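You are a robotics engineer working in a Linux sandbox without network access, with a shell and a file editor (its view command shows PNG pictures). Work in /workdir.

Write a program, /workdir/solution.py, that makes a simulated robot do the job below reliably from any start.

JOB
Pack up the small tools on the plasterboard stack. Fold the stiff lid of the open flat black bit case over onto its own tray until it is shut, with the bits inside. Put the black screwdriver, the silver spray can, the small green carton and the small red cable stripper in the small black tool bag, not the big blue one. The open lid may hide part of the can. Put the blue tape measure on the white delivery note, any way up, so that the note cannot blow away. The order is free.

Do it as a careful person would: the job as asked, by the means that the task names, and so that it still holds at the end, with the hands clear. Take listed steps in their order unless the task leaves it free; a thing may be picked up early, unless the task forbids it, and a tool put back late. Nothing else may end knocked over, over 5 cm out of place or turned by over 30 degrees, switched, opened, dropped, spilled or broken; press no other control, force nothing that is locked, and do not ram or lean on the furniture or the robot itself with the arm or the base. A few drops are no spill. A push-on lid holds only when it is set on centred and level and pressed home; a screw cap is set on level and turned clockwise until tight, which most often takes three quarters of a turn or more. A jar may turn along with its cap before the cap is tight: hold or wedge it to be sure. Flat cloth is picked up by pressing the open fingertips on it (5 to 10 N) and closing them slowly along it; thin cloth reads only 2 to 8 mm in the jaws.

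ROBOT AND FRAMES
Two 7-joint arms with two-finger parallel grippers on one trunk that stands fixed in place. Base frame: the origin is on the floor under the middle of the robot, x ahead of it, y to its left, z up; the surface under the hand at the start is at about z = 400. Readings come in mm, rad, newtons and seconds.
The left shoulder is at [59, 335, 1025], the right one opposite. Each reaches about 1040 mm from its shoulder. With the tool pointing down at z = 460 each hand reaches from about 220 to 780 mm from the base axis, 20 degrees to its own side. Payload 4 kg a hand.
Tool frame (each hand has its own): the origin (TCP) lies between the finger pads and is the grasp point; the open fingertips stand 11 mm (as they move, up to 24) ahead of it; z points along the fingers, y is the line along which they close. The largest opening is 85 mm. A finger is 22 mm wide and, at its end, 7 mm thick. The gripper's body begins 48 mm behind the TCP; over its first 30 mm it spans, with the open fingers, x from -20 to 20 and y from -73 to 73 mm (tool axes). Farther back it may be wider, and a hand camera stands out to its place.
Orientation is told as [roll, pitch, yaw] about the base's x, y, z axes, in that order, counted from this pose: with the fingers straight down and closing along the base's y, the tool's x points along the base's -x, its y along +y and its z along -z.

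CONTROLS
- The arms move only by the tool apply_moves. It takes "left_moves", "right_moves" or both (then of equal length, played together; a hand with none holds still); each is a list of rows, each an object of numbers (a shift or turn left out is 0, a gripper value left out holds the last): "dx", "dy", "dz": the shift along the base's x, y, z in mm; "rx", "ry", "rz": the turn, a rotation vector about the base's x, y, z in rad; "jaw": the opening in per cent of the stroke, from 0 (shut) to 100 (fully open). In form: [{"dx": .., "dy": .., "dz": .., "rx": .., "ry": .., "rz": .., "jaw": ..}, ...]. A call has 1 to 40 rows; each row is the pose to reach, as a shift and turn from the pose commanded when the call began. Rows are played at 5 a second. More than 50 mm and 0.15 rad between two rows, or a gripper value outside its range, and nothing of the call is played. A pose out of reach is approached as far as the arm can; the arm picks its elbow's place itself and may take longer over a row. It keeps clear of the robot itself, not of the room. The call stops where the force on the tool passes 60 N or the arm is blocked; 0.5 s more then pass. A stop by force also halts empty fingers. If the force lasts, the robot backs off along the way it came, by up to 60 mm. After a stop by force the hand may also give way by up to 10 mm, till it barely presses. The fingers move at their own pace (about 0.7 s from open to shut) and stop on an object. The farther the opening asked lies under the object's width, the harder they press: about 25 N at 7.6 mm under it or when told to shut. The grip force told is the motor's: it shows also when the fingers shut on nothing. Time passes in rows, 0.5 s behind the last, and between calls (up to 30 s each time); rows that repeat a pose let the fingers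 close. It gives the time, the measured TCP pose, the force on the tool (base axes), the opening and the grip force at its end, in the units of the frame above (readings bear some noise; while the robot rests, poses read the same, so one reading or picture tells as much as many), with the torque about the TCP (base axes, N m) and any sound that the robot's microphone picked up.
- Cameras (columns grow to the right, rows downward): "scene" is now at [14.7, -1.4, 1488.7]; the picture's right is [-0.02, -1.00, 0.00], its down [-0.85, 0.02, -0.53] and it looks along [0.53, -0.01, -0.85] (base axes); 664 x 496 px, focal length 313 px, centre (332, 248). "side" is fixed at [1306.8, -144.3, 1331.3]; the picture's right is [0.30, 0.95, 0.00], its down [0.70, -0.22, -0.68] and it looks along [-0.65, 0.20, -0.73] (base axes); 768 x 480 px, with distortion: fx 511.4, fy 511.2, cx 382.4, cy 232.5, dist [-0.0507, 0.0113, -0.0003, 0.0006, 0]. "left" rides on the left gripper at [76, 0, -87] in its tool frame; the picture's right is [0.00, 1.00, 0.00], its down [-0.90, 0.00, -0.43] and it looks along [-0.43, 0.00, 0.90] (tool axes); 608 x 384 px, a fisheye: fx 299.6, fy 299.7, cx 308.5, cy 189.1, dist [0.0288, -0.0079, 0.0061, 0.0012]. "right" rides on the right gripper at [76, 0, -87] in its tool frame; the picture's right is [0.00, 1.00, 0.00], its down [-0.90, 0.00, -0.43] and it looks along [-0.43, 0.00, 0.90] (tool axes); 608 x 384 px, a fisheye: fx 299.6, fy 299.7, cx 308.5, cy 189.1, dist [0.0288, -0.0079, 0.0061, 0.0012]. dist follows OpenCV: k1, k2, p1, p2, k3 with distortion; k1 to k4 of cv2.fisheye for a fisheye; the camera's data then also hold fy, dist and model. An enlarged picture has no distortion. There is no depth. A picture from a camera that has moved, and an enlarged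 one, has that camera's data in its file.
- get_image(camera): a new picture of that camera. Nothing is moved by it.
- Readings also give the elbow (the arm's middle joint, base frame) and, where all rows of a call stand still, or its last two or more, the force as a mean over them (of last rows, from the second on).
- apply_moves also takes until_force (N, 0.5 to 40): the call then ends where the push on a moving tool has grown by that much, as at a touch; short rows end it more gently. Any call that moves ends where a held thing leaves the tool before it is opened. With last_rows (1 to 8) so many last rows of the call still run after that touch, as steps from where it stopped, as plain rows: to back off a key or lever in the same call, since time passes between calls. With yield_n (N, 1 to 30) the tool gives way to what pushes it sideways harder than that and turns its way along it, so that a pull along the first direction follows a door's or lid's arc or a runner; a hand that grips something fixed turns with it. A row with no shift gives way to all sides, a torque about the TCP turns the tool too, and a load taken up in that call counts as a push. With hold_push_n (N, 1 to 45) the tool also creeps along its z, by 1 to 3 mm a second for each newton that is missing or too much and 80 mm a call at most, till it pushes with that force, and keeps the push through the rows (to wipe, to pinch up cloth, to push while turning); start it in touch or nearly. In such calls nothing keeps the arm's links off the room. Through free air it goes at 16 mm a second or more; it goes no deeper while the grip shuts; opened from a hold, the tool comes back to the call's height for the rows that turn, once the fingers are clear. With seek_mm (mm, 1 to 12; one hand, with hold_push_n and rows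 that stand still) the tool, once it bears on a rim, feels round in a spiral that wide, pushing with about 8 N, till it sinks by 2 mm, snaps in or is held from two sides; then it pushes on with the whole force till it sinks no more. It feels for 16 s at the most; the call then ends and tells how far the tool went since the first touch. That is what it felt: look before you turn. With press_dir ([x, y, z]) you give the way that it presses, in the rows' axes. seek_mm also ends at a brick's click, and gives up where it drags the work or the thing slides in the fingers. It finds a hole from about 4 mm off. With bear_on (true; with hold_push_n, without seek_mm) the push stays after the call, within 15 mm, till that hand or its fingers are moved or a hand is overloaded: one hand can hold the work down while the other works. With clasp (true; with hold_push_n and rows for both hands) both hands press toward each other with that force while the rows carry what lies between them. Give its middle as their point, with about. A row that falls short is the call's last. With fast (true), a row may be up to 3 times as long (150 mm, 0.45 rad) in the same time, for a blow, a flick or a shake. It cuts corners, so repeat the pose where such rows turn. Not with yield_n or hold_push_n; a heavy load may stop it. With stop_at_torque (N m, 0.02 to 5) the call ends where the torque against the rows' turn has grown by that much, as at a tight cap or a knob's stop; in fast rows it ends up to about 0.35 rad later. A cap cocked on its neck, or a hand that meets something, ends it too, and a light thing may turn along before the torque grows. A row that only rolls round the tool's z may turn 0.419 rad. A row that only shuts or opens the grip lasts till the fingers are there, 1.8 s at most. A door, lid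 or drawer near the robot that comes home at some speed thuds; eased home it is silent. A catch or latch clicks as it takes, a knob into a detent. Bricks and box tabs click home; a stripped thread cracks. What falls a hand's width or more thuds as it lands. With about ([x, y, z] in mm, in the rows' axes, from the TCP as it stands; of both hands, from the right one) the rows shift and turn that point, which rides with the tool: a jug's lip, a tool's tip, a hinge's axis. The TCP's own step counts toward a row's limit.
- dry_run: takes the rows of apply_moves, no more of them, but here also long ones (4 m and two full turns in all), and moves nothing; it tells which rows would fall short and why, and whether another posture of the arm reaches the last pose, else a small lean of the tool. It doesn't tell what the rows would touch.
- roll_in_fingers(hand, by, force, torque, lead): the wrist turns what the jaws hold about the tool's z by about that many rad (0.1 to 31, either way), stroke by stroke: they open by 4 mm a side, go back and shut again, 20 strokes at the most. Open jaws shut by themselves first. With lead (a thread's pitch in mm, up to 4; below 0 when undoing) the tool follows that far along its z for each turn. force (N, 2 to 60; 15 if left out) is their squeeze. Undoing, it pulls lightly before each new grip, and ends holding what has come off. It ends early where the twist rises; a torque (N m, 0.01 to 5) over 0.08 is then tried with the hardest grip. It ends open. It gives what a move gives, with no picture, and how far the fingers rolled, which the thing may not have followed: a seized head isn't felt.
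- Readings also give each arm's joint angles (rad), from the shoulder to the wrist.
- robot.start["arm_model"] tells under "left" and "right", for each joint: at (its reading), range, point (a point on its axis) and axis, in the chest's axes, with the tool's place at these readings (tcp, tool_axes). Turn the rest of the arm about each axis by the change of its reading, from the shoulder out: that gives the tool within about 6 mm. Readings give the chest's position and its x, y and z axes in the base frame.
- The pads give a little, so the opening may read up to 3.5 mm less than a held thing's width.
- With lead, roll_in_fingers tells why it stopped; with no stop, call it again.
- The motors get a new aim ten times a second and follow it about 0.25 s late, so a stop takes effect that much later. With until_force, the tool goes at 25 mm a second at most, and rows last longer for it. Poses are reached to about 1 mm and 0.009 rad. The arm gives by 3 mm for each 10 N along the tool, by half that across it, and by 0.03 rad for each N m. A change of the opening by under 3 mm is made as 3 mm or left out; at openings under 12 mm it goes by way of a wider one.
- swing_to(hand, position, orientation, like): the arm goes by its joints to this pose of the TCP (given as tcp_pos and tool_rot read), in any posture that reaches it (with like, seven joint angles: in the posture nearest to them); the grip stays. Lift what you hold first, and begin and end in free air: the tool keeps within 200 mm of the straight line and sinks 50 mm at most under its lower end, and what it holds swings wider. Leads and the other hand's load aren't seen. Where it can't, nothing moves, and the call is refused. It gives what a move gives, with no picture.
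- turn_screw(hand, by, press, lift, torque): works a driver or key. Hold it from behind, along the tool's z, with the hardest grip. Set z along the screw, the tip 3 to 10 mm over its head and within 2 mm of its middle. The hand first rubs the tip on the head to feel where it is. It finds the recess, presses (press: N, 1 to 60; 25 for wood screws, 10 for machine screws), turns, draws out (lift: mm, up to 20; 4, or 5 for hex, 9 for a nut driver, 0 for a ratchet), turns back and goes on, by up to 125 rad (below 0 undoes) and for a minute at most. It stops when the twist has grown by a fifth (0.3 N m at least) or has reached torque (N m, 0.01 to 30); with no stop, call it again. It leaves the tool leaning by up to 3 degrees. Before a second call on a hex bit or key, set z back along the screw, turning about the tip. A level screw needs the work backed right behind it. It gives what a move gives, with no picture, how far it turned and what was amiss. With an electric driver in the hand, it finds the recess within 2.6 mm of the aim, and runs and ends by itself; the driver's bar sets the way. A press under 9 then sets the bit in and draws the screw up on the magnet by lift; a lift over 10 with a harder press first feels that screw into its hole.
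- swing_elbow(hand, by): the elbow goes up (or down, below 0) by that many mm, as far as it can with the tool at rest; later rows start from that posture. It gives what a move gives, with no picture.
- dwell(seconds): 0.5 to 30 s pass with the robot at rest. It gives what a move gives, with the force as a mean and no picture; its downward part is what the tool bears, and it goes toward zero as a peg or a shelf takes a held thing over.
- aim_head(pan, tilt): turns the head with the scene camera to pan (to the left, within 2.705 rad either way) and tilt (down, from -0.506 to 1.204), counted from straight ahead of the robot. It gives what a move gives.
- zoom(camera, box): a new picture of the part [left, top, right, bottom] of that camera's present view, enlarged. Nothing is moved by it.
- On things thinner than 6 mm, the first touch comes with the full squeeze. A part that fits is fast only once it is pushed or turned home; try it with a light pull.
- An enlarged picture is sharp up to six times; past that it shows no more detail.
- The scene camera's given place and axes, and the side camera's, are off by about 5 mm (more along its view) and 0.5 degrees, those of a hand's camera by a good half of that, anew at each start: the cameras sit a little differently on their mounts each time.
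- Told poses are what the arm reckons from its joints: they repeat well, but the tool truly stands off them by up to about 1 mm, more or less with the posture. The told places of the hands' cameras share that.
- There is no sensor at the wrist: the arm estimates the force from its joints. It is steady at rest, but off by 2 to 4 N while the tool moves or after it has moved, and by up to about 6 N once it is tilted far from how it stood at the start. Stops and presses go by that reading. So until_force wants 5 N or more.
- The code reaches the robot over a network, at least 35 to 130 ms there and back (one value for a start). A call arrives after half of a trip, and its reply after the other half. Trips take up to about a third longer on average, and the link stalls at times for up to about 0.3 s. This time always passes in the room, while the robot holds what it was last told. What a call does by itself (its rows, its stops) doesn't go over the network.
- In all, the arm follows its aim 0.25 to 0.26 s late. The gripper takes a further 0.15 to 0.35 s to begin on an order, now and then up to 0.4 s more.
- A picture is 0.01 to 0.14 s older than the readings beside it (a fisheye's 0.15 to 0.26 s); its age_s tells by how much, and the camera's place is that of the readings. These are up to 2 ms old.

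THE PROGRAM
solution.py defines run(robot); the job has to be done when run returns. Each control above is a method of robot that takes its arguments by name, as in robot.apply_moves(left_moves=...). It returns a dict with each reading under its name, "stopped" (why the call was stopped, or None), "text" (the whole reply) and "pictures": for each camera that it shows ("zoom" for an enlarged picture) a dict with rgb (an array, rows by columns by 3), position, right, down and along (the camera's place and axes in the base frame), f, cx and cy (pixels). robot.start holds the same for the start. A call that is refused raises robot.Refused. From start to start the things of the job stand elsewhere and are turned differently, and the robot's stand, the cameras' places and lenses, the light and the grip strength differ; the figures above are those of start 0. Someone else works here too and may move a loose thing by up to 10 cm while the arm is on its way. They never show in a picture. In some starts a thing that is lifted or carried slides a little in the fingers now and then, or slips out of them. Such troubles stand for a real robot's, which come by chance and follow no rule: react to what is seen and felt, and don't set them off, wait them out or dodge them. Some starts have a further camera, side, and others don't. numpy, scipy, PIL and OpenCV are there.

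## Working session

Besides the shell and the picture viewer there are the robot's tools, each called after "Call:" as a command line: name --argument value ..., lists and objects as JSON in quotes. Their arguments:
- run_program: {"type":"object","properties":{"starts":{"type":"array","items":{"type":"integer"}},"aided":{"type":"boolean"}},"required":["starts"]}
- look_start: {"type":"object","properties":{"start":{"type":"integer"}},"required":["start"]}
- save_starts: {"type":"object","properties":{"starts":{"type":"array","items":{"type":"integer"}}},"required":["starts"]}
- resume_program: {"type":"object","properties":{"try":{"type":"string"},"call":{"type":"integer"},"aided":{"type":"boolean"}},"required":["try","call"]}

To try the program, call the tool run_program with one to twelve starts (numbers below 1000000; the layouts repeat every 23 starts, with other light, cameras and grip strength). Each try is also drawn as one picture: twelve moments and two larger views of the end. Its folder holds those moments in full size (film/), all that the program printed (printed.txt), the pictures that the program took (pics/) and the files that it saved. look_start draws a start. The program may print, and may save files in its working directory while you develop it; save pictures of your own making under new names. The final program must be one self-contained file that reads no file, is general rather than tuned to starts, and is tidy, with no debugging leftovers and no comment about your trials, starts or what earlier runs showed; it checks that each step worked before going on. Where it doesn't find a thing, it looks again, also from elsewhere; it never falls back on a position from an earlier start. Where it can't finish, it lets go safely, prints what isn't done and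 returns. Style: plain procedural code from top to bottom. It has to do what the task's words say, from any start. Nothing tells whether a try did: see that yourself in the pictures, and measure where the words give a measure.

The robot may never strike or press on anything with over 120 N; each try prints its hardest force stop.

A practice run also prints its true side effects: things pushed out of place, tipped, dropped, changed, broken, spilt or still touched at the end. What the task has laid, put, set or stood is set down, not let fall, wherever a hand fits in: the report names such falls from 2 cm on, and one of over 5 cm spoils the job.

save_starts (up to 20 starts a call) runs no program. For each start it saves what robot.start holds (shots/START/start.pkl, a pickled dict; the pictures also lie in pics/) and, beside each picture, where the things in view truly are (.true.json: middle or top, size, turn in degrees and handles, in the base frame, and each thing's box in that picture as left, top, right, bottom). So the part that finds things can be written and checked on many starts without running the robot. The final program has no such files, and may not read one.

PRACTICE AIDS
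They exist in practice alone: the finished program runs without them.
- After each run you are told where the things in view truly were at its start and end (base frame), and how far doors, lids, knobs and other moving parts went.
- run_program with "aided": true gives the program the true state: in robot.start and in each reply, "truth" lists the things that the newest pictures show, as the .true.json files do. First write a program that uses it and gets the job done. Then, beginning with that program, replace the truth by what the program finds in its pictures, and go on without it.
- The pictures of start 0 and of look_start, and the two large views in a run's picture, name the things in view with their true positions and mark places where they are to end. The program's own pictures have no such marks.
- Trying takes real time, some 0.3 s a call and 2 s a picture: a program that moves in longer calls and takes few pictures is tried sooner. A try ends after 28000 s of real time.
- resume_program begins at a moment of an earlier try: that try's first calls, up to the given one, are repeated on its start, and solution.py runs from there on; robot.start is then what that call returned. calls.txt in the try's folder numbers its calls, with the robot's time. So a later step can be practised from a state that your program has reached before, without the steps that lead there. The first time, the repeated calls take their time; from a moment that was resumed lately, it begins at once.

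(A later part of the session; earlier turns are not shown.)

```bash
cd /workdir/dev; cat p0_head.py p1_motion.py
```

```text
"""Packs up the small tools on the plasterboard stack.

Things are found by fitting their known shapes to the pictures, each hold is planned together with the
place where the thing is to be set down, and each step is checked by sight, grip width or touch.
Lengths are in mm and angles in rad, in the base frame.
"""
import itertools

import cv2
import numpy as np
from scipy.spatial.transform import Rotation

TABLE = 400.0
UP = np.array([0.0, 0.0, 1.0])
HANDS = ("left", "right")

WRIST, UPPER_ARM, FOREARM = 309.5, 420.9, 314.4
MAX_STRETCH, MIN_STRETCH = 728.0, 300.0

BAG_ROOM, BAG_FLOOR, BAG_RIM = np.array([132.0, 80.0]), 421.0, 605.0
HINGE_BACK, HINGE_HEIGHT, LID_LENGTH, LID_THICKNESS = 57.0, 11.0, 117.0, 11.0


# ---------------------------------------------------------------- shapes
# A shape is a list of convex parts, each an array of corners; x runs along the thing and z up from the table.

def slab(half_width, *sections):
    """A part with flat sides, from (x, bottom, top) sections."""
    return np.array([[x, y, z] for x, *levels in sections for z in levels for y in (-half_width, half_width)], float)


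def block(length, width, height):
    return slab(width / 2, (-length / 2, 0, height), (length / 2, 0, height))


def rod(height, *sections):
    """A round part that lies along x, from (x, radius) sections."""
    angles = np.arange(12) * np.pi / 6
    return np.array([[x, r * np.cos(a), height + r * np.sin(a)] for x, r in sections for a in angles])


def disc(radius, bottom, top):
    angles = np.arange(20) * np.pi / 10
    return np.array([[radius * np.cos(a), radius * np.sin(a), z] for z in (bottom, top) for a in angles])


def bit_case(degrees):
    """The tray, with its front toward +x, and the lid opened by so much."""
    lid = slab(70, (2, 0, LID_THICKNESS), (LID_LENGTH, 0, LID_THICKNESS))
    lid = Rotation.from_euler("y", -degrees, degrees=True).apply(lid) + [-HINGE_BACK, 0, HINGE_HEIGHT]
    return [block(110, 140, HINGE_HEIGHT), lid]


LID_ANGLES = (100, 110, 88, 70, 45, 20, 0)

# Each thing has one shape for each way in which it can rest.
SHAPES = {
    "carton": [[block(70, 50, 40)], [block(70, 40, 50)], [block(50, 40, 70)]],
    "stripper": [[slab(14.5, (-29, 0, 10), (-7, 0, 26), (7, 0, 26), (29, 0, 10))]],
    "screwdriver": [[rod(15.5, (-107, 9), (-100, 15.5), (-45, 15.5), (-6, 11)), rod(15.5, (-6, 3.5), (105, 3.5))]],
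    "can": [[rod(26, (-67, 26), (41, 26), (50, 21), (55, 11)), rod(26, (55, 11), (68, 11))]],
    "tape": [[slab(15.5, (-34, 5, 42), (-24, 0, 58), (-9, 0, 66), (9, 0, 66), (24, 0, 58), (34, 5, 42))],
             [block(72, 66, 32)]],
    "note": [[block(148, 105, 1)]],
    "case": [bit_case(degrees) for degrees in LID_ANGLES],
    "bag": [[block(295, 190, 180)]],
    "big bag": [[block(520, 310, 235)]],
    "spool": [[disc(85, 68, 73), disc(85, 0, 5)]],
}

# How each thing is searched for round a patch of its colour: the step, the steps along and across it, and the yaws.
HALF_TURN, FULL_TURN = np.arange(12) * np.pi / 12, np.arange(24) * np.pi / 12
SEARCH = {"bag": (12, 4, 4, HALF_TURN), "big bag": (20, 5, 5, HALF_TURN), "spool": (8, 3, 3, [0]),
          "case": (10, 4, 4, FULL_TURN[::2]), "note": (10, 3, 3, HALF_TURN), "carton": (6, 2, 2, HALF_TURN),
          "stripper": (5, 2, 2, HALF_TURN), "tape": (6, 2, 2, HALF_TURN), "screwdriver": (6, 4, 2, FULL_TURN),
          "can": (6, 10, 3, FULL_TURN)}
LEAST_MATCH = dict.fromkeys(SEARCH, 0.0)

# Where along a thing the pads may take it, the best place first.
HOLD_PLACES = {"carton": (0, -15, 15), "stripper": (0, -8, 8), "screwdriver": (-52, -40, -66),
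               "can": (-8, 12, -30, 25), "tape": (0,)}
# The two bulky things get an end of the bag each: how far beyond its middle they are to lie.
BAG_ENDS = {"can": -58, "carton": 58}
PITCHES = np.radians([-20, -10, 0, 8, 15, 21, 27, 33, 39])

TASKS = {"case": "the bit case is not shut", "tape": "the tape measure is not on the delivery note",
         "screwdriver": "the screwdriver is not in the bag", "stripper": "the cable stripper is not in the bag",
         "carton": "the green carton is not in the bag", "can": "the spray can is not in the bag"}


def unit(angle):
    return np.array([np.cos(angle), np.sin(angle), 0.0])


def wrap(angle):
    return (angle + np.pi) % (2 * np.pi) - np.pi


def turned(points, angle):
    """Points turned about the upright axis; the angle may be an array that broadcasts against them."""
    c, s = np.cos(angle), np.sin(angle)
    x, y = c * points[..., 0] - s * points[..., 1], s * points[..., 0] + c * points[..., 1]
    return np.stack([x, y, points[..., 2] + 0 * x], -1)


def placed(points, spot):
    """Points of a shape that stands on the table at spot = [x, y, yaw]."""
    spot = np.asarray(spot, float)
    return turned(np.asarray(points, float), spot[..., 2]) + spot * [1, 1, 0] + TABLE * UP


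def shape_of(thing):
    return SHAPES[thing["name"]][thing["rest"]]


def size_of(thing):
    return np.ptp(np.vstack(shape_of(thing)), axis=0)


# ---------------------------------------------------------------- poses and reach
# A pose is [x, y, z, heading, pitch, roll]. The heading is the side on which the hand's camera sits,
# the pitch swings the fingers toward that side, and the roll turns the hand about that direction.

def axes_of(poses):
    angles = np.asarray(poses, float)[..., [3, 5, 4]] * [1, 1, -1]
    turn = Rotation.from_euler("ZXY", angles.reshape(-1, 3)).as_matrix()
    return turn.reshape(angles.shape + (3,)) * [1, -1, -1]


def shifted(pose, by):
    return pose + np.r_[by, 0, 0, 0]


def bearing(job, hand, poses):
    """The direction from the shoulder; at this heading the last joint stands in the middle of its range."""
    offset = poses[..., :3] - job["shoulder"][hand]
    return np.arctan2(offset[..., 1], offset[..., 0])


def pose_now(job, hand):
    place = np.array(job["read"][hand + "_tcp_pos"])
    turn = Rotation.from_euler("xyz", job["read"][hand + "_tool_rot"]).as_matrix() * [-1, -1, 1]
    heading, roll, pitch = Rotation.from_matrix(turn).as_euler("ZXY")
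    joints = job["read"][hand + "_joint angles"]
    twist = joints[6] + joints[4] * np.cos(joints[5])
    near = bearing(job, hand, place) + (-twist if hand == "left" else twist)
    return np.r_[place, near + wrap(heading - near), -pitch, roll]


def opening_now(job, hand):
    return job["read"][hand + "_gripper_width"]


def unwound(job, hand, poses):
    poses = np.array(poses, float)
    middle = bearing(job, hand, poses)
    poses[..., 3] = middle + wrap(poses[..., 3] - middle)
    return poses


def strain(job, hand, poses):
    """How awkward poses are for an arm; infinite where they are out of its reach."""
    fingers = axes_of(poses)[..., 2]
    arm = poses[..., :3] - WRIST * fingers - job["shoulder"][hand]
    stretch = np.linalg.norm(arm, axis=-1)
    bend = np.arccos(np.clip((arm * fingers).sum(-1) / stretch, -1, 1))
    straight = np.arccos(np.clip((stretch ** 2 + FOREARM ** 2 - UPPER_ARM ** 2) / (2 * stretch * FOREARM), -1, 1))
    twist = np.abs(wrap(poses[..., 3] - bearing(job, hand, poses)))
    across = np.arctan2(arm[..., 1], arm[..., 0]) * (-1 if hand == "left" else 1)
    cost = (np.maximum(stretch - 705, 0) ** 2 / 500 + 2 * np.maximum(straight + 0.15 - bend, 0)
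            + 3 * np.maximum(twist - 2.3, 0) + 50 * np.maximum(across - 1.17, 0))
    return np.where((stretch > MAX_STRETCH) | (stretch < MIN_STRETCH), np.inf, cost)


# ---------------------------------------------------------------- room for the hand
# The hand and its load are balls [x, y, z, radius]; what stands on the table is upright prisms
# [x, y, yaw, half length, half width, corner radius, top].

def tip_length(opening):
    return 24 - 13 * (opening / 85) ** 2.3


def hand_balls(opening):
    tip, half = tip_length(opening), opening / 2
    knuckle, elbow = np.array([half + 22, tip - 49]), np.array([55 + 0.095 * opening, -64 - 0.27 * opening])
    balls = []
    for x, y in itertools.product((-1, 1), repeat=2):
        balls += [[5 * x, y * (half + 6), tip - back, 7] for back in (6, 18, 30)]
        balls += [[10 * x, y * side, z, 8.5] for side, z in np.linspace(knuckle, elbow - [1, 0], 4)]
        balls += [[-42, 8 * y, -102 + 10 * x, 13]]
    balls += [[0, 0, -68, 20], [0, -24, -80, 20], [0, 24, -80, 20], [81, 0, -99, 22], [55, 0, -114, 9]]
    balls += [[60, y, -152, 17] for y in (-30, 0, 30)]
    balls += [[0, 0, z, 39] for z in range(-125, -290, -25)] + [[0, 0, -WRIST, 60]]
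    return np.array(balls, float)


def shape_balls(thing):
    balls = []
    for part in shape_of(thing):
        low, high = part.min(0), part.max(0)
        radius = min(9, (high - low).min() / 2)
        xs = np.linspace(low[0] + radius, high[0] - radius, int((high - low)[0] / 22) + 2)
        ys, zs = ((low[i] + radius, high[i] - radius) for i in (1, 2))
        balls += [[x, y, z, radius] for x, y, z in itertools.product(xs, ys, zs)]
    return np.unique(balls, axis=0)


def prisms(job, without=None):
    rows = []
    for name, thing in job["things"].items():
        if name in (without, "note"):
            continue
        for part in shape_of(thing):
            low, high = part.min(0), part.max(0)
            middle, half = placed((low + high) / 2, thing["spot"]), (high - low) / 2
            corner = half[0] if name == "spool" else 0
            rows.append([*middle[:2], thing["spot"][2], *half[:2], corner, TABLE + high[2]])
        if name == "bag":
            rows += [[*thing["spot"], 152, 100, 15, BAG_RIM], [*thing["spot"], 65, 145, 40, TABLE + 175]]
        if name == "big bag":
            rows += [[*thing["spot"], 255, 180, 10, TABLE + 105], [*thing["spot"], 230, 115, 0, TABLE + 330]]
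    return np.array(rows)


def balls_at(poses, balls):
    return poses[..., None, :3] + balls[:, :3] @ np.swapaxes(axes_of(poses), -1, -2)


def beside(points, prism):
    """The distance from a prism in plan view, below zero inside it."""
    local = np.abs(turned(points - [prism[0], prism[1], 0], -prism[2])[..., :2]) - prism[3:5] + prism[5]
    return np.linalg.norm(np.maximum(local, 0), axis=-1) + np.minimum(local.max(-1), 0) - prism[5]


def clearance(points, radii, obstacles):
    gap = np.full(points.shape[:-2], np.inf)
    for prism in obstacles:
        side, above = beside(points, prism), points[..., 2] - prism[6]
        distance = np.hypot(np.maximum(side, 0), np.maximum(above, 0)) + np.minimum(np.maximum(side, above), 0)
        gap = np.minimum(gap, (distance - radii).min(-1))
    return gap


def rise_needed(poses, balls, obstacles, margin):
    points = balls_at(poses, balls)
    level = np.full(points.shape[:-1], TABLE)
    for prism in obstacles:
        level = np.where(beside(points, prism) < balls[:, 3] + 25, np.maximum(level, prism[6]), level)
    return np.maximum((level + margin + balls[:, 3] - points[..., 2]).max(-1), 0)


# ---------------------------------------------------------------- moving

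def line_through(poses, step=45.0):
    """Poses at most one row apart, along straight legs."""
    path = []
    for a, b in zip(poses[:-1], poses[1:]):
        rows = max(np.linalg.norm(b[:3] - a[:3]) / step, np.linalg.norm(b[3:] - a[3:]) / min(0.12, step / 120))
        path += list(np.linspace(a, b, int(rows) + 2)[1:])


def route(job, hand, start, goal, balls, margin):
    """A way that stays in reach and rises over whatever lies between its ends."""
    way = np.vstack([start, line_through([start, goal], 35)])
    arm = way[:, :3] - WRIST * axes_of(way)[..., 2] - job["shoulder"][hand]
    out = np.hypot(arm[:, 0], arm[:, 1])
    allowed = np.clip(out, 250, np.sqrt(np.maximum(MAX_STRETCH ** 2 - arm[:, 2] ** 2, 250 ** 2)))
    way[1:, :2] += (arm[:, :2] * (allowed / out - 1)[:, None])[1:]
    needed = way[:, 2] + rise_needed(way, balls, prisms(job), margin)
    rows_apart = np.abs(np.subtract.outer(np.arange(len(way)), np.arange(len(way))))
    way[:, 2] = (needed - 28 * np.maximum(rows_apart - 1, 0)).max(1)
    return line_through([start, *way])


def rows_for(job, hand, path, opening=None):
    now = pose_now(job, hand)
    turns = Rotation.from_matrix(axes_of(path) @ axes_of(now).T).as_rotvec()
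    jaw = {} if opening is None else {"jaw": float(np.clip(opening / 0.85, 0, 100))}
    return {hand + "_moves": [dict(zip(("dx", "dy", "dz", "rx", "ry", "rz"), map(float, row)), **jaw)
                              for row in np.c_[path[:, :3] - now[:3], turns]]}


def in_reach(job, hand, path):
    chosen = np.unique(np.linspace(0, len(path) - 1, min(40, len(path) // 2 + 2)).round().astype(int))
    try:
        return "short" not in job["robot"].dry_run(**rows_for(job, hand, path[chosen]))["text"]
    except job["robot"].Refused:
        return False


def play(job, hand, path, opening=None, **options):
    """Runs a path, and tells whether the hand came to its end without a stop."""
    job["parked"].discard(hand)
    path = line_through([pose_now(job, hand), *path], 49)
    for first in range(0, len(path), 39):
        part = path[first:first + 39]
        reply = job["robot"].apply_moves(**rows_for(job, hand, np.vstack([part, part[-1]]), opening), **options)
        job["read"].update(reply)
        if reply["stopped"] or np.linalg.norm(reply[hand + "_tcp_pos"] - part[-1, :3]) > 12:
            return False
    return True


def move(job, hand, *poses, step=45.0, **options):
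    return play(job, hand, line_through([pose_now(job, hand), *poses], step), **options)


def set_jaws(job, hand, opening):
    rows = rows_for(job, hand, pose_now(job, hand)[None], opening)
    job["read"].update(job["robot"].apply_moves(**rows))


def empty_route(job, hand, goal):
    return route(job, hand, pose_now(job, hand), goal, hand_balls(85), 50)


def park(job, hand):
    """Takes an empty hand up and to the side, with the elbow up and the wrist unwound."""
    if hand in job["parked"]:
        return
    side = 1 if hand == "left" else -1
    goal = np.array([300, 600 * side, 950, 0.85 * side, 0, 0])
    now = pose_now(job, hand)
    high = shifted(now, max(0, 720 - now[2]) * UP)
    way = np.vstack([line_through([now, high]), route(job, hand, high, goal, hand_balls(85), 50)])
    arrived = play(job, hand, way)
    joints = np.array(job["read"][hand + "_joint angles"])
    if pose_now(job, hand)[2] > 700 and (not arrived or abs(joints[4]) > 1 or abs(joints[6]) > 1 or joints[5] < 0):
        turn = Rotation.from_matrix(axes_of(goal) * [-1, 1, -1]).as_euler("xyz")
        try:
            job["read"].update(job["robot"].swing_to(hand=hand, position=goal[:3].tolist(), orientation=turn.tolist(),
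                                                     like=[-0.85, 0.25, 0, 1.92, 0, 0.98, 0]))
        except job["robot"].Refused:
            return
    job["parked"].add(hand)


def make_room_for(job, hand):
    park(job, HANDS[1 - HANDS.index(hand)])
```

```bash
cd /workdir/dev; cat p2_vision.py p3_plan.py
```

```text
# ---------------------------------------------------------------- seeing

def project(view, points):
    offset = points - view["position"]
    x, y, z = offset @ view["right"], offset @ view["down"], offset @ view["along"]
    if view.get("model") == "fisheye":
        radius = np.hypot(x, y) + 1e-6
        angle = np.arctan2(radius, z)
        scale = angle * np.polyval([*view["dist"][::-1], 1], angle ** 2) / radius
    else:
        scale = 1 / np.maximum(z, 1)
    return np.stack([view["cx"] + view["f"] * x * scale, view["cy"] + view["f"] * y * scale], -1).astype(np.float32)


def robot_balls(job):
    """Both arms and hands as they stand, with their loads."""
    balls = []
    for hand in HANDS:
        pose, own = pose_now(job, hand), hand_balls(opening_now(job, hand))
        if job["load"] and job["load"]["hand"] == hand:
            own = np.vstack([own, job["load"]["balls"]])
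        balls.append(np.c_[balls_at(pose, own), own[:, 3]])
        shoulder, elbow = job["shoulder"][hand], job["read"][hand + "_elbow"]
        joints = [shoulder - 280 * UP, shoulder, elbow, pose[:3] - WRIST * axes_of(pose)[:, 2]]
        balls += [np.c_[np.linspace(a, b, 10), np.full(10, 66)] for a, b in zip(joints, joints[1:])]
    return np.vstack(balls)


def sample(image, pixels):
    """An image's values at any array of pixel places; zero outside it."""
    flat = pixels.reshape(-1, 2)
    padded = np.resize(flat, (len(flat) // 1000 + 1, 1000, 2))
    values = cv2.remap(image, padded, None, cv2.INTER_LINEAR).reshape(-1, *image.shape[2:])
    return values[:len(flat)].reshape(pixels.shape[:-1] + image.shape[2:])


def ramp(values, low, high):
    return np.clip((values - low) / (high - low), 0, 1)


def unhidden(picture, balls):
    """One where a picture shows the room, zero where it shows the robot or nothing."""
    mask = np.zeros(picture["rgb"].shape[:2], np.float32)
    reach = 335 if picture.get("model") == "fisheye" else 9000
    cv2.circle(mask, (int(picture["cx"]), int(picture["cy"])), reach, 1, -1)
    ring = np.array([np.cos(a) * picture["right"] + np.sin(a) * picture["down"] for a in np.arange(10) * np.pi / 5])
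    for *middle, radius in balls:
        if (middle - picture["position"]) @ picture["along"] > radius + 12:
            shell = middle + (radius + 2.5) * np.vstack([ring, picture["along"], -picture["along"]])
            cv2.fillConvexPoly(mask, cv2.convexHull(project(picture, shell).astype(np.int32)), 0)
    if picture.get("model") == "fisheye":
        mask[-22:] = 0
        mask[200:] = np.minimum.accumulate(mask[200:])
    return cv2.morphologyEx(mask, cv2.MORPH_OPEN, np.ones((25, 31)))


def cue_maps(off):
    """From a picture's log colours against the board: its edges, and how much each pixel looks like each thing."""
    red, green, blue = np.moveaxis(off, -1, 0)
    light = off.mean(-1)
    dx, dy = (cv2.Sobel(off, -1, *order) / 8 for order in ((1, 0), (0, 1)))
    xx, yy, xy = (cv2.GaussianBlur(product.mean(-1), (0, 0), 0.7) for product in (dx * dx, dy * dy, dx * dy))
    slope = np.sqrt(xx + yy)
    scale = cv2.dilate(xx + yy, np.ones((5, 5))) + 0.012 ** 2
    grey, dark, bluish = ramp(np.ptp(off, axis=-1), 0.16, 0.08), ramp(-light, 0.22, 0.5), ramp(blue - red, 0.1, 0.25)
    plain = grey * ramp(np.abs(light + 0.08), 0.36, 0.22) * ramp(slope, 0.035, 0.015)
    black = dark * (1 - bluish)
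    cues = {"carton": ramp(green - np.maximum(red, blue), 0.05, 0.2),
            "stripper": ramp(red - np.maximum(green, blue), 0.15, 0.35),
            "tape": np.maximum(dark, bluish), "screwdriver": black, "case": black, "bag": black,
            "big bag": np.maximum(dark, bluish) * ramp(blue - red, -0.02, 0.08),
            "spool": ramp(light + red - blue, 0.25, 0.45) * ramp(red - blue, 0.04, 0.12),
            "note": ramp(light + 2 * (blue - green), 0.1, 0.25) * ramp(light, 0.7, 0.5) * grey,
            "can": grey * np.maximum(ramp(light, 0.15, 0.5), 0.5 * (1 - dark) * (1 - plain))}
    return {"cues": cues, "plain": plain, "edges": np.dstack([(xx - yy) / scale, 2 * xy / scale])}


def prepare(picture, balls, centre):
    """Adds maps to a picture: what each pixel looks like against the board round it, and its edges."""
    view, seen = dict(picture), unhidden(picture, balls)
    tone = np.log(cv2.GaussianBlur(np.float32(picture["rgb"]), (0, 0), 1) + 8)
    spread = np.arange(-330, 331, 15)
    pixels = project(view, centre + np.stack(np.meshgrid(spread, spread, 0), -1).reshape(-1, 3))
    tones = sample(tone, pixels)[sample(seen, pixels) > 0.99]
    if len(tones) < 20:
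        tones = tone[::8, ::8].reshape(-1, 3)
    tones = tones[np.argsort(tones.sum(1))]
    board = np.median(tones[len(tones) * 4 // 10:len(tones) * 9 // 10], axis=0)
    small, usable = tone[::4, ::4] - board, seen[::4, ::4]
    shade = np.zeros_like(small)
    for width in (12, 8, 6, 6):
        off = small - shade
        weight = (usable * ramp(np.abs(off.mean(-1) + 0.06), 0.27, 0.17) * ramp(np.ptp(off, axis=-1), 0.1, 0.05))[..., None]
        total = cv2.GaussianBlur(weight, (0, 0), width)[..., None] + 0.002
        shade = (cv2.GaussianBlur(weight * small, (0, 0), width) + 0.002 * shade) / total
    off = tone - board - cv2.resize(shade, tone.shape[1::-1])
    return dict(view, seen=seen, off=off, **cue_maps(off))


def look(job, hand):
    picture = job["robot"].get_image(camera=hand)["pictures"][hand]
    return prepare(picture, robot_balls(job), job["centre"])


def outline(view, corners, count):
    """Points, evenly spread, round the outline of a convex part as a camera sees it."""
    corners = np.minimum(corners, [np.inf, np.inf, view["position"][2] - 25])
    offset = corners - view["position"]
    loop = cv2.convexHull(np.float32(offset[:, :2] / offset[:, 2:] * 1000), returnPoints=False)[:, 0]
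    loop = corners[np.r_[loop, loop[0]]]
    along = np.r_[0, np.cumsum(np.linalg.norm(np.diff(loop, axis=0), axis=1))]
    return np.stack([np.interp(np.arange(count) * along[-1] / count, along, axis) for axis in loop.T], -1)


def silhouette(view, things):
    mask = np.zeros(view["seen"].shape, np.uint8)
    for thing in things:
        for part in shape_of(thing):
            pixels = project(view, outline(view, placed(part, thing["spot"]), 60))
            cv2.fillPoly(mask, [np.rint(np.clip(pixels, -3000, 3000)).astype(np.int32)], 1)
    return mask


def outline_marks(view, thing):
    """Points on a thing's whole outline, in its own frame, and the outward direction at each in the picture."""
    loops = [outline(view, placed(part, thing["spot"]), int(np.ptp(part, axis=0).sum() ** 0.5 * 3)) for part in shape_of(thing)]
    pixels = [project(view, loop) for loop in loops]
    points, normals = [], []
    for loop, own in zip(loops, pixels):
        normal = (np.roll(own, 1, 0) - np.roll(own, -1, 0))[:, ::-1] * np.float32([1, -1])
        normal /= np.linalg.norm(normal, axis=1, keepdims=True) + 1e-6
        free = [all(cv2.pointPolygonTest(other, tuple(map(float, pixel)), False) < 0 for other in pixels if other is not own)
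                for pixel in own + 2 * normal]
        points.append(loop[free])
        normals.append(normal[free])
    return turned(np.vstack(points) - placed([0, 0, 0], thing["spot"]), -thing["spot"][2]), np.vstack(normals)


def match(views, thing, spots, step):
    """How well the pictures show a thing's outline at each of some spots near its own, from 0 to 1."""
    total, weight = 0, 0.35
    for view in views:
        middle = placed([0, 0, 0], thing["spot"])
        if not (np.abs(project(view, middle) - [view["cx"], view["cy"]]) < [400, 290]).all():
            continue
        per_mm = view["f"] / np.linalg.norm(middle - view["position"])
        blur = max(1, round(step * per_mm / 2))
        if blur not in view["blurred"]:
            view["blurred"][blur] = [cv2.GaussianBlur(layers, (0, 0), max(blur - 0.7, 0.3)) for layers in view["layers"]]
        areas, edges = view["blurred"][blur]
        points, normals = outline_marks(view, thing)
        pixels = project(view, placed(points, spots[:, None]))
        inside, outside = (sample(areas, pixels + side * (blur + 2.5) * normals) for side in (-1, 1))
        across = np.c_[normals[:, 0] ** 2 - normals[:, 1] ** 2, 2 * normals.prod(1)]
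        edge = (sample(edges, pixels) * across).sum(-1) * blur ** 0.5
        seen = np.minimum(inside[..., 2], outside[..., 2])
        total += (seen * (inside[..., 0] - outside[..., 0] + edge * (0.3 + 0.7 * outside[..., 1]))).mean(1) / 2
        weight += seen.mean(1)
    return total / weight * (1 + 0.35 / len(views)) + np.zeros(len(spots))


def settle(views, thing, step, along, across, turns):
    """Moves a thing to the best spot of a grid round it; the grid's extent is given in steps."""
    x, y, turn = (axis.ravel() for axis in np.mgrid[-along:along + 1, -across:across + 1, -turns:turns + 1])
    spots = thing["spot"] + step * (turned(np.c_[x, y, 0 * x], thing["spot"][2]) + np.outer(turn, UP) * 2 / size_of(thing)[0])
    scores = match(views, thing, spots, step)
    return dict(thing, spot=spots[scores.argmax()], score=scores.max())


def seeds(views, name, middle, reach, count):
    """Places on the table where the pictures show the most of a thing's colour, with little of it round about."""
    size = np.ptp(SHAPES[name][0][0], axis=0)
    spread = np.arange(-reach, reach + 1, 5)
    cells = np.stack(np.meshgrid(spread, spread, 0), -1)[:, :, 0] + [*middle[:2], TABLE + SHAPES[name][0][0][:, 2].mean()]
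    layers = np.array([sample(view["layers"][0], project(view, cells)) for view in views])
    cue = (layers[..., 0] * layers[..., 2]).sum(0) / (layers[..., 2].sum(0) + 0.5)
    width = np.sqrt(size[0] * size[1]) / 15
    strength = cv2.GaussianBlur(cue, (0, 0), width) - cv2.GaussianBlur(cue, (0, 0), 2 * width)
    strength[(cells[..., 0] < 150) | (np.linalg.norm(cells - middle, axis=-1) > reach)] = 0
    found = []
    while len(found) < count and strength.max() > 0.015 + 0.2 * (found[0][0] if found else 0):
        found.append((strength.max(), cells.reshape(-1, 3)[strength.argmax()]))
        strength[np.linalg.norm(cells - found[-1][1], axis=-1) < 10 * width] = 0
    return [cell for _, cell in found]


def find(job, name, views, near=None):
    """Fits a thing's shapes to pictures, anywhere on the table or near where it was. Gives the thing, or None."""
    others = [thing for other, thing in job["things"].items() if other not in (name, "note")]
    views = [dict(view, blurred={}, layers=[np.dstack([view["cues"][name], view["plain"], view["seen"] * (1 - silhouette(view, others))]),
                                            view["edges"]]) for view in views]
    middle, reach, count = (placed([0, 0, 0], near["spot"]), 190, 3) if near else (job["centre"], 750, 5)
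    step, along, across, turns = SEARCH[name]
    tries = [settle(views, dict(near, rest=rest), step, 3, 3, 2) for rest in range(len(SHAPES[name])) if near]
    for cell, rest in itertools.product(seeds(views, name, middle, reach, count), range(len(SHAPES[name]))):
        for yaw in turns:
            spot = cell * [1, 1, 0] - turned(SHAPES[name][rest][0].mean(0) * [1, 1, 0], yaw) + yaw * UP
            tries.append(settle(views, {"name": name, "rest": rest, "spot": spot}, step, along, across, 0))
    for keep, fineness in ((10, 1), (6, 0.5), (4, 0.25), (2, 0.12)):
        tries = [settle(views, thing, max(step * fineness, 1), 2, 2, 2) for thing in sorted(tries, key=lambda thing: -thing["score"])[:keep]]
    best = max(tries, key=lambda thing: thing["score"], default=None)
    return best if best and best["score"] > LEAST_MATCH[name] else None


def bare(job, points):
    return np.ones(points.shape[:-1], bool)


# ---------------------------------------------------------------- looking about

def overview(job):
    """Pictures of the work area from the head, with both arms out of the way."""
    for hand in HANDS:
        park(job, hand)
    ahead = np.arctan2(job["centre"][1], job["centre"][0])
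    job["read"].update(job["robot"].aim_head(pan=float(ahead), tilt=1.05))
    whole = look(job, "scene")
    tiles = placed([[450, 210, 0], [450, -210, 0], [800, 260, 0], [800, -260, 0]], [0, 0, ahead])
    return [look(job, "scene", [int(u - 105), int(v - 79), int(u + 105), int(v + 79)])
            for u, v in project(whole, tiles)]


def survey(job, height=860.0):
    """Pictures of the work area from both hands and from the head."""
    ahead = np.arctan2(job["centre"][1], job["centre"][0])
    views = []
    for hand, side in (("right", -1), ("left", 1)):
        if job["things"]:
            make_room_for(job, hand)
        for out, pitch in ((740, 0.3), (430, 0.15)):
            pose = np.r_[placed([out, 240 * side, height - TABLE], [0, 0, ahead]), ahead, pitch, 0]
            play(job, hand, empty_route(job, hand, pose), opening=85)
            views.append(look(job, hand))
        park(job, hand)
    job["views"] = views + overview(job)


def locate(job, name):
    """Looks for a thing in the last survey, then in new ones from other heights."""
    for height in (None, 860.0, 790.0):
        if height:
            survey(job, height)
        thing = find(job, name, job["views"]) if job["views"] else None
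        if thing:
            job["things"][name] = thing
            return True
    return False


def look_again(job, hand, name):
    """Renews the place of a known thing with a hand's camera. Gives how far it is off, or None."""
    before = job["things"][name]
    thing = find(job, name, [look(job, hand)], before)
    if thing is None:
        return None
    job["things"][name] = thing
    probe = np.array([[-30, 0, 0], [30, 0, 0]])
    return np.linalg.norm(placed(probe, thing["spot"]) - placed(probe, before["spot"]), axis=1).max()


def forget(job, name):
    job["things"].pop(name, None)
    job["views"] = []


# ---------------------------------------------------------------- planning holds and places

def holds_for(thing):
    """Tool poses in the thing's own frame, and how little each is liked."""
    name, (_, width, height) = thing["name"], size_of(thing)
    level = {"can": 26, "screwdriver": 15.5, "tape": max(height - 22, height / 2)}.get(name, height - 11)
    tip = tip_length(width)
    holds, dislike = [], []
    for heading, (rank, along), pitch in itertools.product((0, np.pi), enumerate(HOLD_PLACES[name]), PITCHES):
        fingers = axes_of([0, 0, 0, heading, pitch, 0])[:, 2]
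        back = max(tip - 13, tip + (3 + 11 * abs(np.sin(pitch)) - level) / np.cos(pitch))
        holds.append(np.r_[[along, 0, level] - back * fingers, heading, pitch, 0])
        dislike.append(0.25 * rank + pitch ** 2)
    return np.array(holds), np.array(dislike)


def open_for(thing):
    return min(85, size_of(thing)[1] + 28)


def hold_poses(holds, spots):
    spots = np.asarray(spots, float)[..., None, :]
    place = placed(holds[..., :3], spots)
    return np.concatenate([place, holds[..., 3:] + spots[..., 2:] * [1, 0, 0]], -1)


def load_balls(thing, hold):
    balls = shape_balls(thing)
    return np.c_[(balls[:, :3] - hold[:3]) @ axes_of(hold), balls[:, 3]]


def hold_costs(job, hand, thing, holds, spots):
    """The cost of each hold (last axis) with the thing at each spot."""
    poses = hold_poses(holds, spots)
    cost = strain(job, hand, poses)
    possible = np.isfinite(cost)
    if possible.any():
        balls = hand_balls(open_for(thing))
        gap = clearance(balls_at(poses[possible], balls), balls[:, 3], prisms(job, thing["name"]))
        cost[possible] += np.where(gap < -2, np.inf, np.maximum(22 - gap, 0) ** 2 / 100)
    return cost


def bag_places(job, hand, thing, hold, count=1):
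    """The best poses, as (cost, pose), in which a held thing would lie on the bag's floor."""
    bag = job["things"]["bag"]["spot"]
    if np.linalg.norm(bag[:2] - job["shoulder"][hand][:2]) > 900:
        return []
    load = load_balls(thing, hold)
    balls = np.vstack([load, hand_balls(size_of(thing)[1]), hand_balls(size_of(thing)[1] + 12)])
    turns = np.array([[0, 0, 0, end + skew, hold[4], roll] for end in (0, np.pi)
                      for skew in np.radians([-24, -12, 0, 12, 24]) for roll in np.radians(np.arange(-24, 25, 4))])
    turns[:, 2] = BAG_FLOOR - (balls_at(turns, load)[..., 2] - load[:, 3]).min(1)
    points = balls_at(turns, balls)
    over = np.maximum(points[..., 2] + 12 - BAG_RIM, 0)
    reach = np.where(over < balls[:, 3], np.sqrt(np.maximum(balls[:, 3] ** 2 - over ** 2, 0)), -np.inf)[..., None]
    low, high = (points[..., :2] - reach).min(1), (points[..., :2] + reach).max(1)
    grid = np.array(list(itertools.product(range(-90, 91, 10), range(-45, 46, 5))), float)
    gaps = BAG_ROOM - np.maximum(high[:, None] + grid, -low[:, None] - grid)
    which, where = np.nonzero(gaps.min(-1) > 3)
    if not len(which):
        return []
    local = turns[which] + np.c_[grid[where], np.zeros((len(where), 4))]
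    poses = np.c_[placed(local[:, :3] - TABLE * UP, bag), local[:, 3:] + [bag[2], 0, 0]]
    footprint = local[:, None, :2] + points[which, :len(load), :2]
    cost = strain(job, hand, poses + [0, 0, 12, 0, 0, 0])
    cost += (np.maximum([16, 11] - gaps[which, where], 0) ** 2).sum(-1) / 25
    cost += 3 * local[:, 5] ** 2 + np.sin(local[:, 3]) ** 2 + (pile_height(job, footprint).max(1) / 30) ** 2
    cost += 1 - np.minimum(np.abs(footprint.mean(1)) / [60, 30], 1).mean(-1)
    if thing["name"] in BAG_ENDS:
        beyond = footprint[..., 0].mean(1) * np.sign(unit(bag[2])[:2] @ (bag[:2] - job["shoulder"][hand][:2]))
        cost += 14 * np.maximum(1 - beyond / BAG_ENDS[thing["name"]], 0) ** 2
    best = []
    while len(best) < count and np.isfinite(cost.min()):
        i = cost.argmin()
        best.append((cost[i], unwound(job, hand, poses[i])))
        cost[np.linalg.norm((local[:, :2] - local[i, :2]) / [50, 24], axis=1) < 1] = np.inf
        cost[np.abs(local[:, 3] - local[i, 3]) > 1] = np.inf
    return best


def pile_height(job, points):
    """How high above the bag's floor the packed things may lie at points in the bag's frame."""
    cells = np.stack(np.meshgrid(np.arange(-140, 141, 5), np.arange(-90, 91, 5), indexing="ij"), -1)
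    distance = np.linalg.norm(cells[..., None, :] - job["packed"][:, :2], axis=-1)
    heights = (job["packed"][:, 2] * np.clip((45 - distance) / 25, 0, 1)).max(-1, initial=0)
    index = np.rint((points + [140, 90]) / 5).astype(int)
    return heights[index[..., 0], index[..., 1]]


def note_spots(job):
    note = job["things"]["note"]["spot"]
    return np.array([[*note[:2], note[2] + turn] for turn in np.arange(12) * np.pi / 6])


def goal_costs(job, hand, thing, holds):
    """What it costs to bring the thing to its goal with each hold."""
    if thing["name"] == "tape":
        return hold_costs(job, hand, thing, holds, note_spots(job)).min(0)
    return np.array([(bag_places(job, hand, thing, hold) or [[np.inf]])[0][0] for hold in holds])


def free_spots(job, thing):
    """Spots on bare board, among the things that stand on it, where a thing can be laid down for a while."""
    known = np.array([other["spot"][:2] for other in job["things"].values()] + job["board"], np.float32)
    hull = cv2.convexHull(known)
    cells = itertools.product(*(np.arange(low, high, 40) for low, high in zip(known.min(0), known.max(0))))
    spots = np.array([[x, y, yaw] for x, y in cells if cv2.pointPolygonTest(hull, (float(x), float(y)), True) > 30
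                      for yaw in np.arange(12) * np.pi / 6])
    balls = shape_balls(thing)
    points = placed(balls[:, :3], spots[:, None])
    obstacles = list(prisms(job, thing["name"]))
    if "note" in job["things"]:
        obstacles.append(np.r_[job["things"]["note"]["spot"], 50, 28, 0, TABLE + 50])
    gap = clearance(points, balls[:, 3], obstacles)
    cost = np.maximum(60 - gap, 0) / 30 + 6 * (1 - bare(job, points * [1, 1, 0] + TABLE * UP).mean(1))
    best = [i for i in np.argsort(cost)[:360] if gap[i] > 20]
    return spots[best], cost[best]


def plans_for(job, thing):
    """Ways to take a thing, the best first: straight to its goal, or to a spot from where the goal can be reached."""
    holds, dislike = holds_for(thing)
    take = {hand: hold_costs(job, hand, thing, holds, thing["spot"]) + dislike for hand in HANDS}
    finish = {hand: goal_costs(job, hand, thing, holds) for hand in HANDS}
    plans = []
    for hand in HANDS:
        turn = unwound(job, hand, hold_poses(holds, thing["spot"]))[:, 3] - pose_now(job, hand)[3]
        take[hand] += 0.1 * np.abs(turn) + 0.5 * (hand in job["parked"])
        plans += [{"cost": cost, "hand": hand, "hold": hold, "relay": None}
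                  for cost, hold in zip(take[hand] + finish[hand], holds)]
    if min(plan["cost"] for plan in plans) > 6:
        spots, rough = free_spots(job, thing)
        there = {hand: hold_costs(job, hand, thing, holds, spots) for hand in HANDS}
        onward = rough + np.minimum(*((there[hand] + dislike + finish[hand]).min(1) for hand in HANDS))
        for hand in HANDS:
            costs = 4 + take[hand] + there[hand] + onward[:, None]
            plans += [{"cost": cost.min(), "hand": hand, "hold": hold, "relay": spots[np.argsort(cost)[:6]]}
                      for cost, hold in zip(costs.T, holds) if len(cost)]
    return sorted((plan for plan in plans if np.isfinite(plan["cost"])), key=lambda plan: plan["cost"])


def way_out(job, thing, hold, grasp):
    """Poses that lift a thing off the table, first drawing it out from under anything that overhangs it."""
    balls = load_balls(thing, hold)
    options = []
    for slide, sign in itertools.product((0, 20, 40, 60, 80), (-1, 1)):
        end = shifted(grasp, sign * slide * unit(grasp[3]) + 7 * UP)
        gap = clearance(balls_at(end, balls), balls[:, 3], prisms(job, thing["name"]))
        options.append((slide / 8 - min(gap, 2) * 3, end))
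    end = min(options, key=lambda option: option[0])[1]
    return [shifted(grasp, 7 * UP), end, shifted(end, 20 * UP)]


def goal_poses(job, thing, plan):
    """Poses, the best first, in which the planned hold sets the thing down."""
    hand, hold = plan["hand"], plan["hold"]
    if plan["relay"] is None and thing["name"] != "tape":
        return [pose for _, pose in bag_places(job, hand, thing, hold, 4)]
    spots = note_spots(job) if plan["relay"] is None else plan["relay"]
    poses = unwound(job, hand, hold_poses(hold[None], spots)[:, 0])
    cost = hold_costs(job, hand, thing, hold[None], spots)[:, 0]
    if plan["relay"] is None:
        cost += 0.2 * np.abs(wrap(spots[:, 2] - thing["spot"][2]))
    else:
        cost += np.arange(len(spots))
    return [poses[i] for i in np.argsort(cost)[:4] if np.isfinite(cost[i])]


def carrying_balls(thing, hold):
    return np.vstack([load_balls(thing, hold), hand_balls(size_of(thing)[1])])


def grasp_for(job, hand, thing, hold):
    return unwound(job, hand, hold_poses(hold[None], thing["spot"])[0])


def choose_plan(job, thing):
    """The best plan that has not failed yet and that the arm can follow, from where it stands to the release."""
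    for plan in plans_for(job, thing)[:14]:
        hand, hold = plan["hand"], plan["hold"]
        grasp = grasp_for(job, hand, thing, hold)
        if any((np.abs(grasp - missed) < [4, 4, 4, 0.1, 0.1, 0.1]).all() for missed in job["missed"]):
            continue
        make_room_for(job, hand)
        approach = empty_route(job, hand, shifted(grasp, 100 * UP))
        out = way_out(job, thing, hold, grasp)
        taking = np.vstack([approach, line_through([approach[-1], grasp, *out])])
        if not in_reach(job, hand, taking):
            continue
        for goal in goal_poses(job, thing, plan)[:2]:
            carry = route(job, hand, out[-1], goal, carrying_balls(thing, hold), 25)
            if in_reach(job, hand, np.vstack([taking, carry, line_through([carry[-1], shifted(goal, 10 * UP)])])):
                return dict(plan, approach=approach)
    return None
```

```bash
cd /workdir/dev; cat p4_task.py
```

```text
# ---------------------------------------------------------------- the lid

def lid_strokes(job):
    """Paths, as (hand, poses), on which shut fingertips follow the lid's back round the hinge; the best first."""
    case = job["things"]["case"]
    angles = np.radians(np.arange(LID_ANGLES[case["rest"]] + 14, 5, -4))
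    radii = np.interp(angles, [0.8, 1.75], [88, 105])
    off = LID_THICKNESS + 11
    tips = placed(np.c_[radii * np.cos(angles) - off * np.sin(angles) - HINGE_BACK, 0 * angles,
                        radii * np.sin(angles) + off * np.cos(angles) + HINGE_HEIGHT], case["spot"])
    balls, leans = hand_balls(0), np.radians([-24, -12, 0, 12, 24])
    strokes = []
    for hand, turn, pitch, roll in itertools.product(HANDS, (0, np.pi), leans, leans):
        first = unwound(job, hand, np.r_[tips[0], case["spot"][2] + turn, pitch, roll])
        poses = np.c_[tips - 14 * axes_of(first)[:, 2], np.tile(first[3:], (len(tips), 1))]
        gap = clearance(balls_at(poses, balls), balls[:, 3], prisms(job, "case")).min()
        cost = (strain(job, hand, poses).max() + 6 * (pitch ** 2 + roll ** 2) + max(20 - gap, 0) ** 2 / 50
                + 0.1 * abs(first[3] - pose_now(job, hand)[3]) + 0.5 * (hand in job["parked"]))
        if np.isfinite(cost):
            strokes.append((cost, hand, poses))
    return [stroke[1:] for stroke in sorted(strokes, key=lambda stroke: stroke[0])]


def over_case(job):
    """Brings a hand over the case until it has seen it where it was thought to be. Gives the hand and its stroke."""
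    off = np.inf
    for _ in range(4):
        for hand, stroke in lid_strokes(job)[:8]:
            make_room_for(job, hand)
            approach = empty_route(job, hand, shifted(stroke[len(stroke) // 2], 110 * UP))
            if in_reach(job, hand, np.vstack([approach, shifted(stroke[0], 60 * UP), stroke])):
                break
        else:
            return None
        if off < 15 and np.linalg.norm(approach[-1, :3] - pose_now(job, hand)[:3]) < 40:
            return hand, stroke
        play(job, hand, approach, opening=85)
        off = look_again(job, hand, "case")
        if off is None:
            forget(job, "case")
            return None
    return None


def shut_case(job):
    """Folds the lid over and presses it until its catch takes."""
    for force in (20, 30, 40, 40):
        if "case" not in job["things"] and not locate(job, "case"):
            return False
        found = over_case(job)
        if found is None:
            continue
        hand, stroke = found
        now = pose_now(job, hand)
        move(job, hand, np.r_[stroke[0, :2], now[2], stroke[0, 3:]], opening=0)
        clicked = level = False
        if move(job, hand, stroke[0]) and play(job, hand, stroke[1:]):
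            for press in (force, 40):
                move(job, hand, shifted(pose_now(job, hand), -32 * UP), step=2.5, until_force=press)
                clicked = "click" in job["read"]["text"]
                if clicked:
                    break
            now = pose_now(job, hand)
            lowest = (balls_at(now, hand_balls(0))[:, 2] - hand_balls(0)[:, 3]).min()
            level = abs(lowest - (TABLE + HINGE_HEIGHT + LID_THICKNESS)) < 4
        move(job, hand, np.r_[pose_now(job, hand)[:2], TABLE + 200, stroke[-1, 3:]])
        set_jaws(job, hand, 85)
        if look_again(job, hand, "case") is None:
            forget(job, "case")
        elif LID_ANGLES[job["things"]["case"]["rest"]] == 0 and (clicked or level):
            return True
    return False


# ---------------------------------------------------------------- taking and setting down

def holding(job):
    load = job["load"]
    return abs(opening_now(job, load["hand"]) - load["opening"]) < 5 and "left the" not in job["read"]["text"]


def reach_for(job, name):
    """Brings an open hand to just above a thing, looking at it from high up and from close by. Gives the plan."""
    off = np.inf
    for _ in range(6):
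        thing = job["things"][name]
        plan = choose_plan(job, thing)
        if plan is None:
            for hand in HANDS:
                park(job, hand)
            break
        hand, hover = plan["hand"], plan["approach"][-1]
        away = hover - pose_now(job, hand)
        if off < 25 and np.linalg.norm(away[:3]) < 40 and np.linalg.norm(away[3:]) < 0.45:
            close = np.r_[hover[:2], TABLE + size_of(thing)[2] + 30, hover[3:]]
            move(job, hand, hover, close, opening=open_for(thing))
            off = look_again(job, hand, name)
            if off is not None and off < 8 and job["things"][name]["rest"] == thing["rest"]:
                return plan
            move(job, hand, hover, opening=85)
        else:
            play(job, hand, plan["approach"], opening=85)
        off = look_again(job, hand, name)
        if off is None:
            break
    forget(job, name)
    return None


def take(job, name):
    """Picks a thing up and keeps the plan for it as the job's load. Tells whether it is in the hand."""
    plan = reach_for(job, name)
    if plan is None:
        return False
    hand, thing = plan["hand"], job["things"][name]
    grasp, width = grasp_for(job, hand, thing, plan["hold"]), size_of(thing)[1]
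    move(job, hand, shifted(grasp, (pose_now(job, hand)[2] - 12 - grasp[2]) * UP), grasp, step=5, until_force=8)
    if np.linalg.norm(pose_now(job, hand)[:3] - grasp[:3]) < 7:
        set_jaws(job, hand, width - 9)
        if -7 < opening_now(job, hand) - width < 13 and job["read"][hand + "_gripper_force"] > 5:
            job["load"] = dict(plan, thing=job["things"].pop(name), opening=opening_now(job, hand),
                               balls=load_balls(thing, plan["hold"]))
            job["views"] = []
            if move(job, hand, *way_out(job, thing, plan["hold"], grasp), step=12) and holding(job):
                return True
            job["things"][name] = thing
            let_go(job)
            return False
    job["missed"].append(grasp)
    set_jaws(job, hand, open_for(thing))
    move(job, hand, shifted(grasp, 100 * UP))
    return False


def let_go(job):
    """Opens the hand a little and draws it straight up, clear of what is round it."""
    load, job["load"] = job["load"], None
    hand = load["hand"]
    set_jaws(job, hand, min(85, load["opening"] + 14))
    now = pose_now(job, hand)
    rise = rise_needed(now, hand_balls(85), prisms(job), 25)
    move(job, hand, shifted(now, 30 * UP), shifted(now, max(rise, 100) * UP), step=30)
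    set_jaws(job, hand, 85)


def carry_over(job, goal):
    """Carries the load, low over the table, to above the first of its goal poses that the arm reaches."""
    load = job["load"]
    hand = load["hand"]
    for pose in goal:
        way = route(job, hand, pose_now(job, hand), pose, carrying_balls(load["thing"], load["hold"]), 25)
        if in_reach(job, hand, np.vstack([way, line_through([way[-1], pose])])):
            return pose if play(job, hand, way) and holding(job) else None
    return None


def touch_down(job, pose):
    """Feels its way over a pose and down. Gives how far above the pose the load came to bear; infinite if it did not."""
    hand = job["load"]["hand"]
    now = pose_now(job, hand)
    if not move(job, hand, np.r_[pose[:2], now[2], pose[3:]], shifted(pose, min(now[2] - pose[2], 65) * UP),
                step=5, until_force=8):
        now = pose_now(job, hand)
        return now[2] - pose[2] if np.linalg.norm(now[:2] - pose[:2]) < 6 else np.inf
    if move(job, hand, shifted(pose, -14 * UP), step=3, until_force=6) or not holding(job):
        return np.inf
    return pose_now(job, hand)[2] - pose[2]


def put_on_table(job):
    """Sets the load on the note or on its relay spot, and sees where it has come to rest."""
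    load = job["load"]
    hand, thing = load["hand"], load["thing"]
    pose = carry_over(job, goal_poses(job, thing, load))
    if pose is None:
        return False
    move(job, hand, shifted(pose, min(pose_now(job, hand)[2] - pose[2], 45) * UP), step=30)
    if touch_down(job, pose) > 14 or not holding(job):
        return False
    hold = load["hold"]
    yaw = pose[3] - hold[3]
    job["things"][thing["name"]] = dict(thing, spot=np.r_[(pose[:3] - turned(hold[:3], yaw))[:2], yaw])
    let_go(job)
    if look_again(job, hand, thing["name"]) is None:
        forget(job, thing["name"])
    return True


def put_in_bag(job):
    """Sets the load down in the bag, on the lowest of the places that it feels."""
    load = job["load"]
    hand, thing = load["hand"], load["thing"]
    if carry_over(job, goal_poses(job, thing, load)) is None:
        return False
    look_again(job, hand, "bag")
    places, felt = goal_poses(job, thing, load), []
    for pose in places:
        over = np.r_[pose[:2], pose_now(job, hand)[2], pose[3:]]
        reachable = in_reach(job, hand, line_through([pose_now(job, hand), over, shifted(pose, 15 * UP)]))
        felt.append(touch_down(job, pose) if reachable else np.inf)
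        if not holding(job):
            return False
        if felt[-1] < 22 or len(felt) == len(places) and felt[-1] < min(felt) + 5:
            break
        if reachable:
            move(job, hand, shifted(pose_now(job, hand), 35 * UP))
    else:
        felt.append(touch_down(job, places[np.argmin(felt)]) if places else np.inf)
    if felt[-1] > 62 or not holding(job):
        return False
    bag = job["things"]["bag"]["spot"]
    tops = turned(balls_at(pose_now(job, hand), load["balls"]) - [*bag[:2], BAG_FLOOR], -bag[2])
    job["packed"] = np.vstack([job["packed"], tops + load["balls"][:, 3:] * UP])
    let_go(job)
    return True


def give_up_load(job):
    """After a failed delivery: lays the load back on the table if it is still held, and frees the hand."""
    load = job["load"]
    hand, thing = load["hand"], load["thing"]
    if holding(job):
        spots, rough = free_spots(job, thing)
        cost = rough + hold_costs(job, hand, thing, load["hold"][None], spots)[:, 0]
        load["relay"] = np.vstack([spots[np.argsort(cost)[:6]], thing["spot"]])
        if put_on_table(job):
            return
    let_go(job)
    forget(job, thing["name"])


def on_note(job):
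    tape, note = job["things"].get("tape"), job["things"].get("note")
    if tape is None or note is None:
        return False
    offset = turned(np.r_[tape["spot"][:2] - note["spot"][:2], 0], -note["spot"][2])
    return abs(offset[0]) < 40 and abs(offset[1]) < 22


def deliver(job, name):
    """Brings one thing to its goal, by way of the table where one hand cannot reach both."""
    goal = "note" if name == "tape" else "bag"
    for _ in range(8):
        if not all(needed in job["things"] or locate(job, needed) for needed in (goal, name)):
            return False
        if name == "tape" and on_note(job):
            return True
        if not take(job, name):
            continue
        hand = job["load"]["hand"]
        if job["load"]["relay"] is None and goal == "bag":
            if put_in_bag(job):
                return True
        elif put_on_table(job) and name == "tape" and look_again(job, hand, "note") is None:
            forget(job, "note")
        if job["load"]:
            give_up_load(job)
    return name == "tape" and on_note(job)


# ---------------------------------------------------------------- the job

def run(robot):
    start = robot.start
    job = {"robot": robot, "read": dict(start), "things": {}, "views": [], "parked": set(), "load": None,
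           "packed": np.zeros((0, 3)), "missed": [], "board": [],
           "shoulder": {hand: np.add(start["chest position"], start["arm_model"][hand]["point"][1]) for hand in HANDS},
           "centre": np.add(start["left_tcp_pos"], start["right_tcp_pos"]) * [0.5, 0.5, 0] + TABLE * UP}
    survey(job)
    for name in SHAPES:
        thing = find(job, name, job["views"])
        if thing:
            job["things"][name] = thing
            job["board"].append(thing["spot"][:2])
    done = {"case": shut_case(job)}
    for name in ("tape", "screwdriver", "stripper", "can", "carton"):
        done[name] = deliver(job, name)
    for hand in HANDS:
        park(job, hand)
    for name, complaint in TASKS.items():
        if not done[name]:
            print("Not done:", complaint)
```

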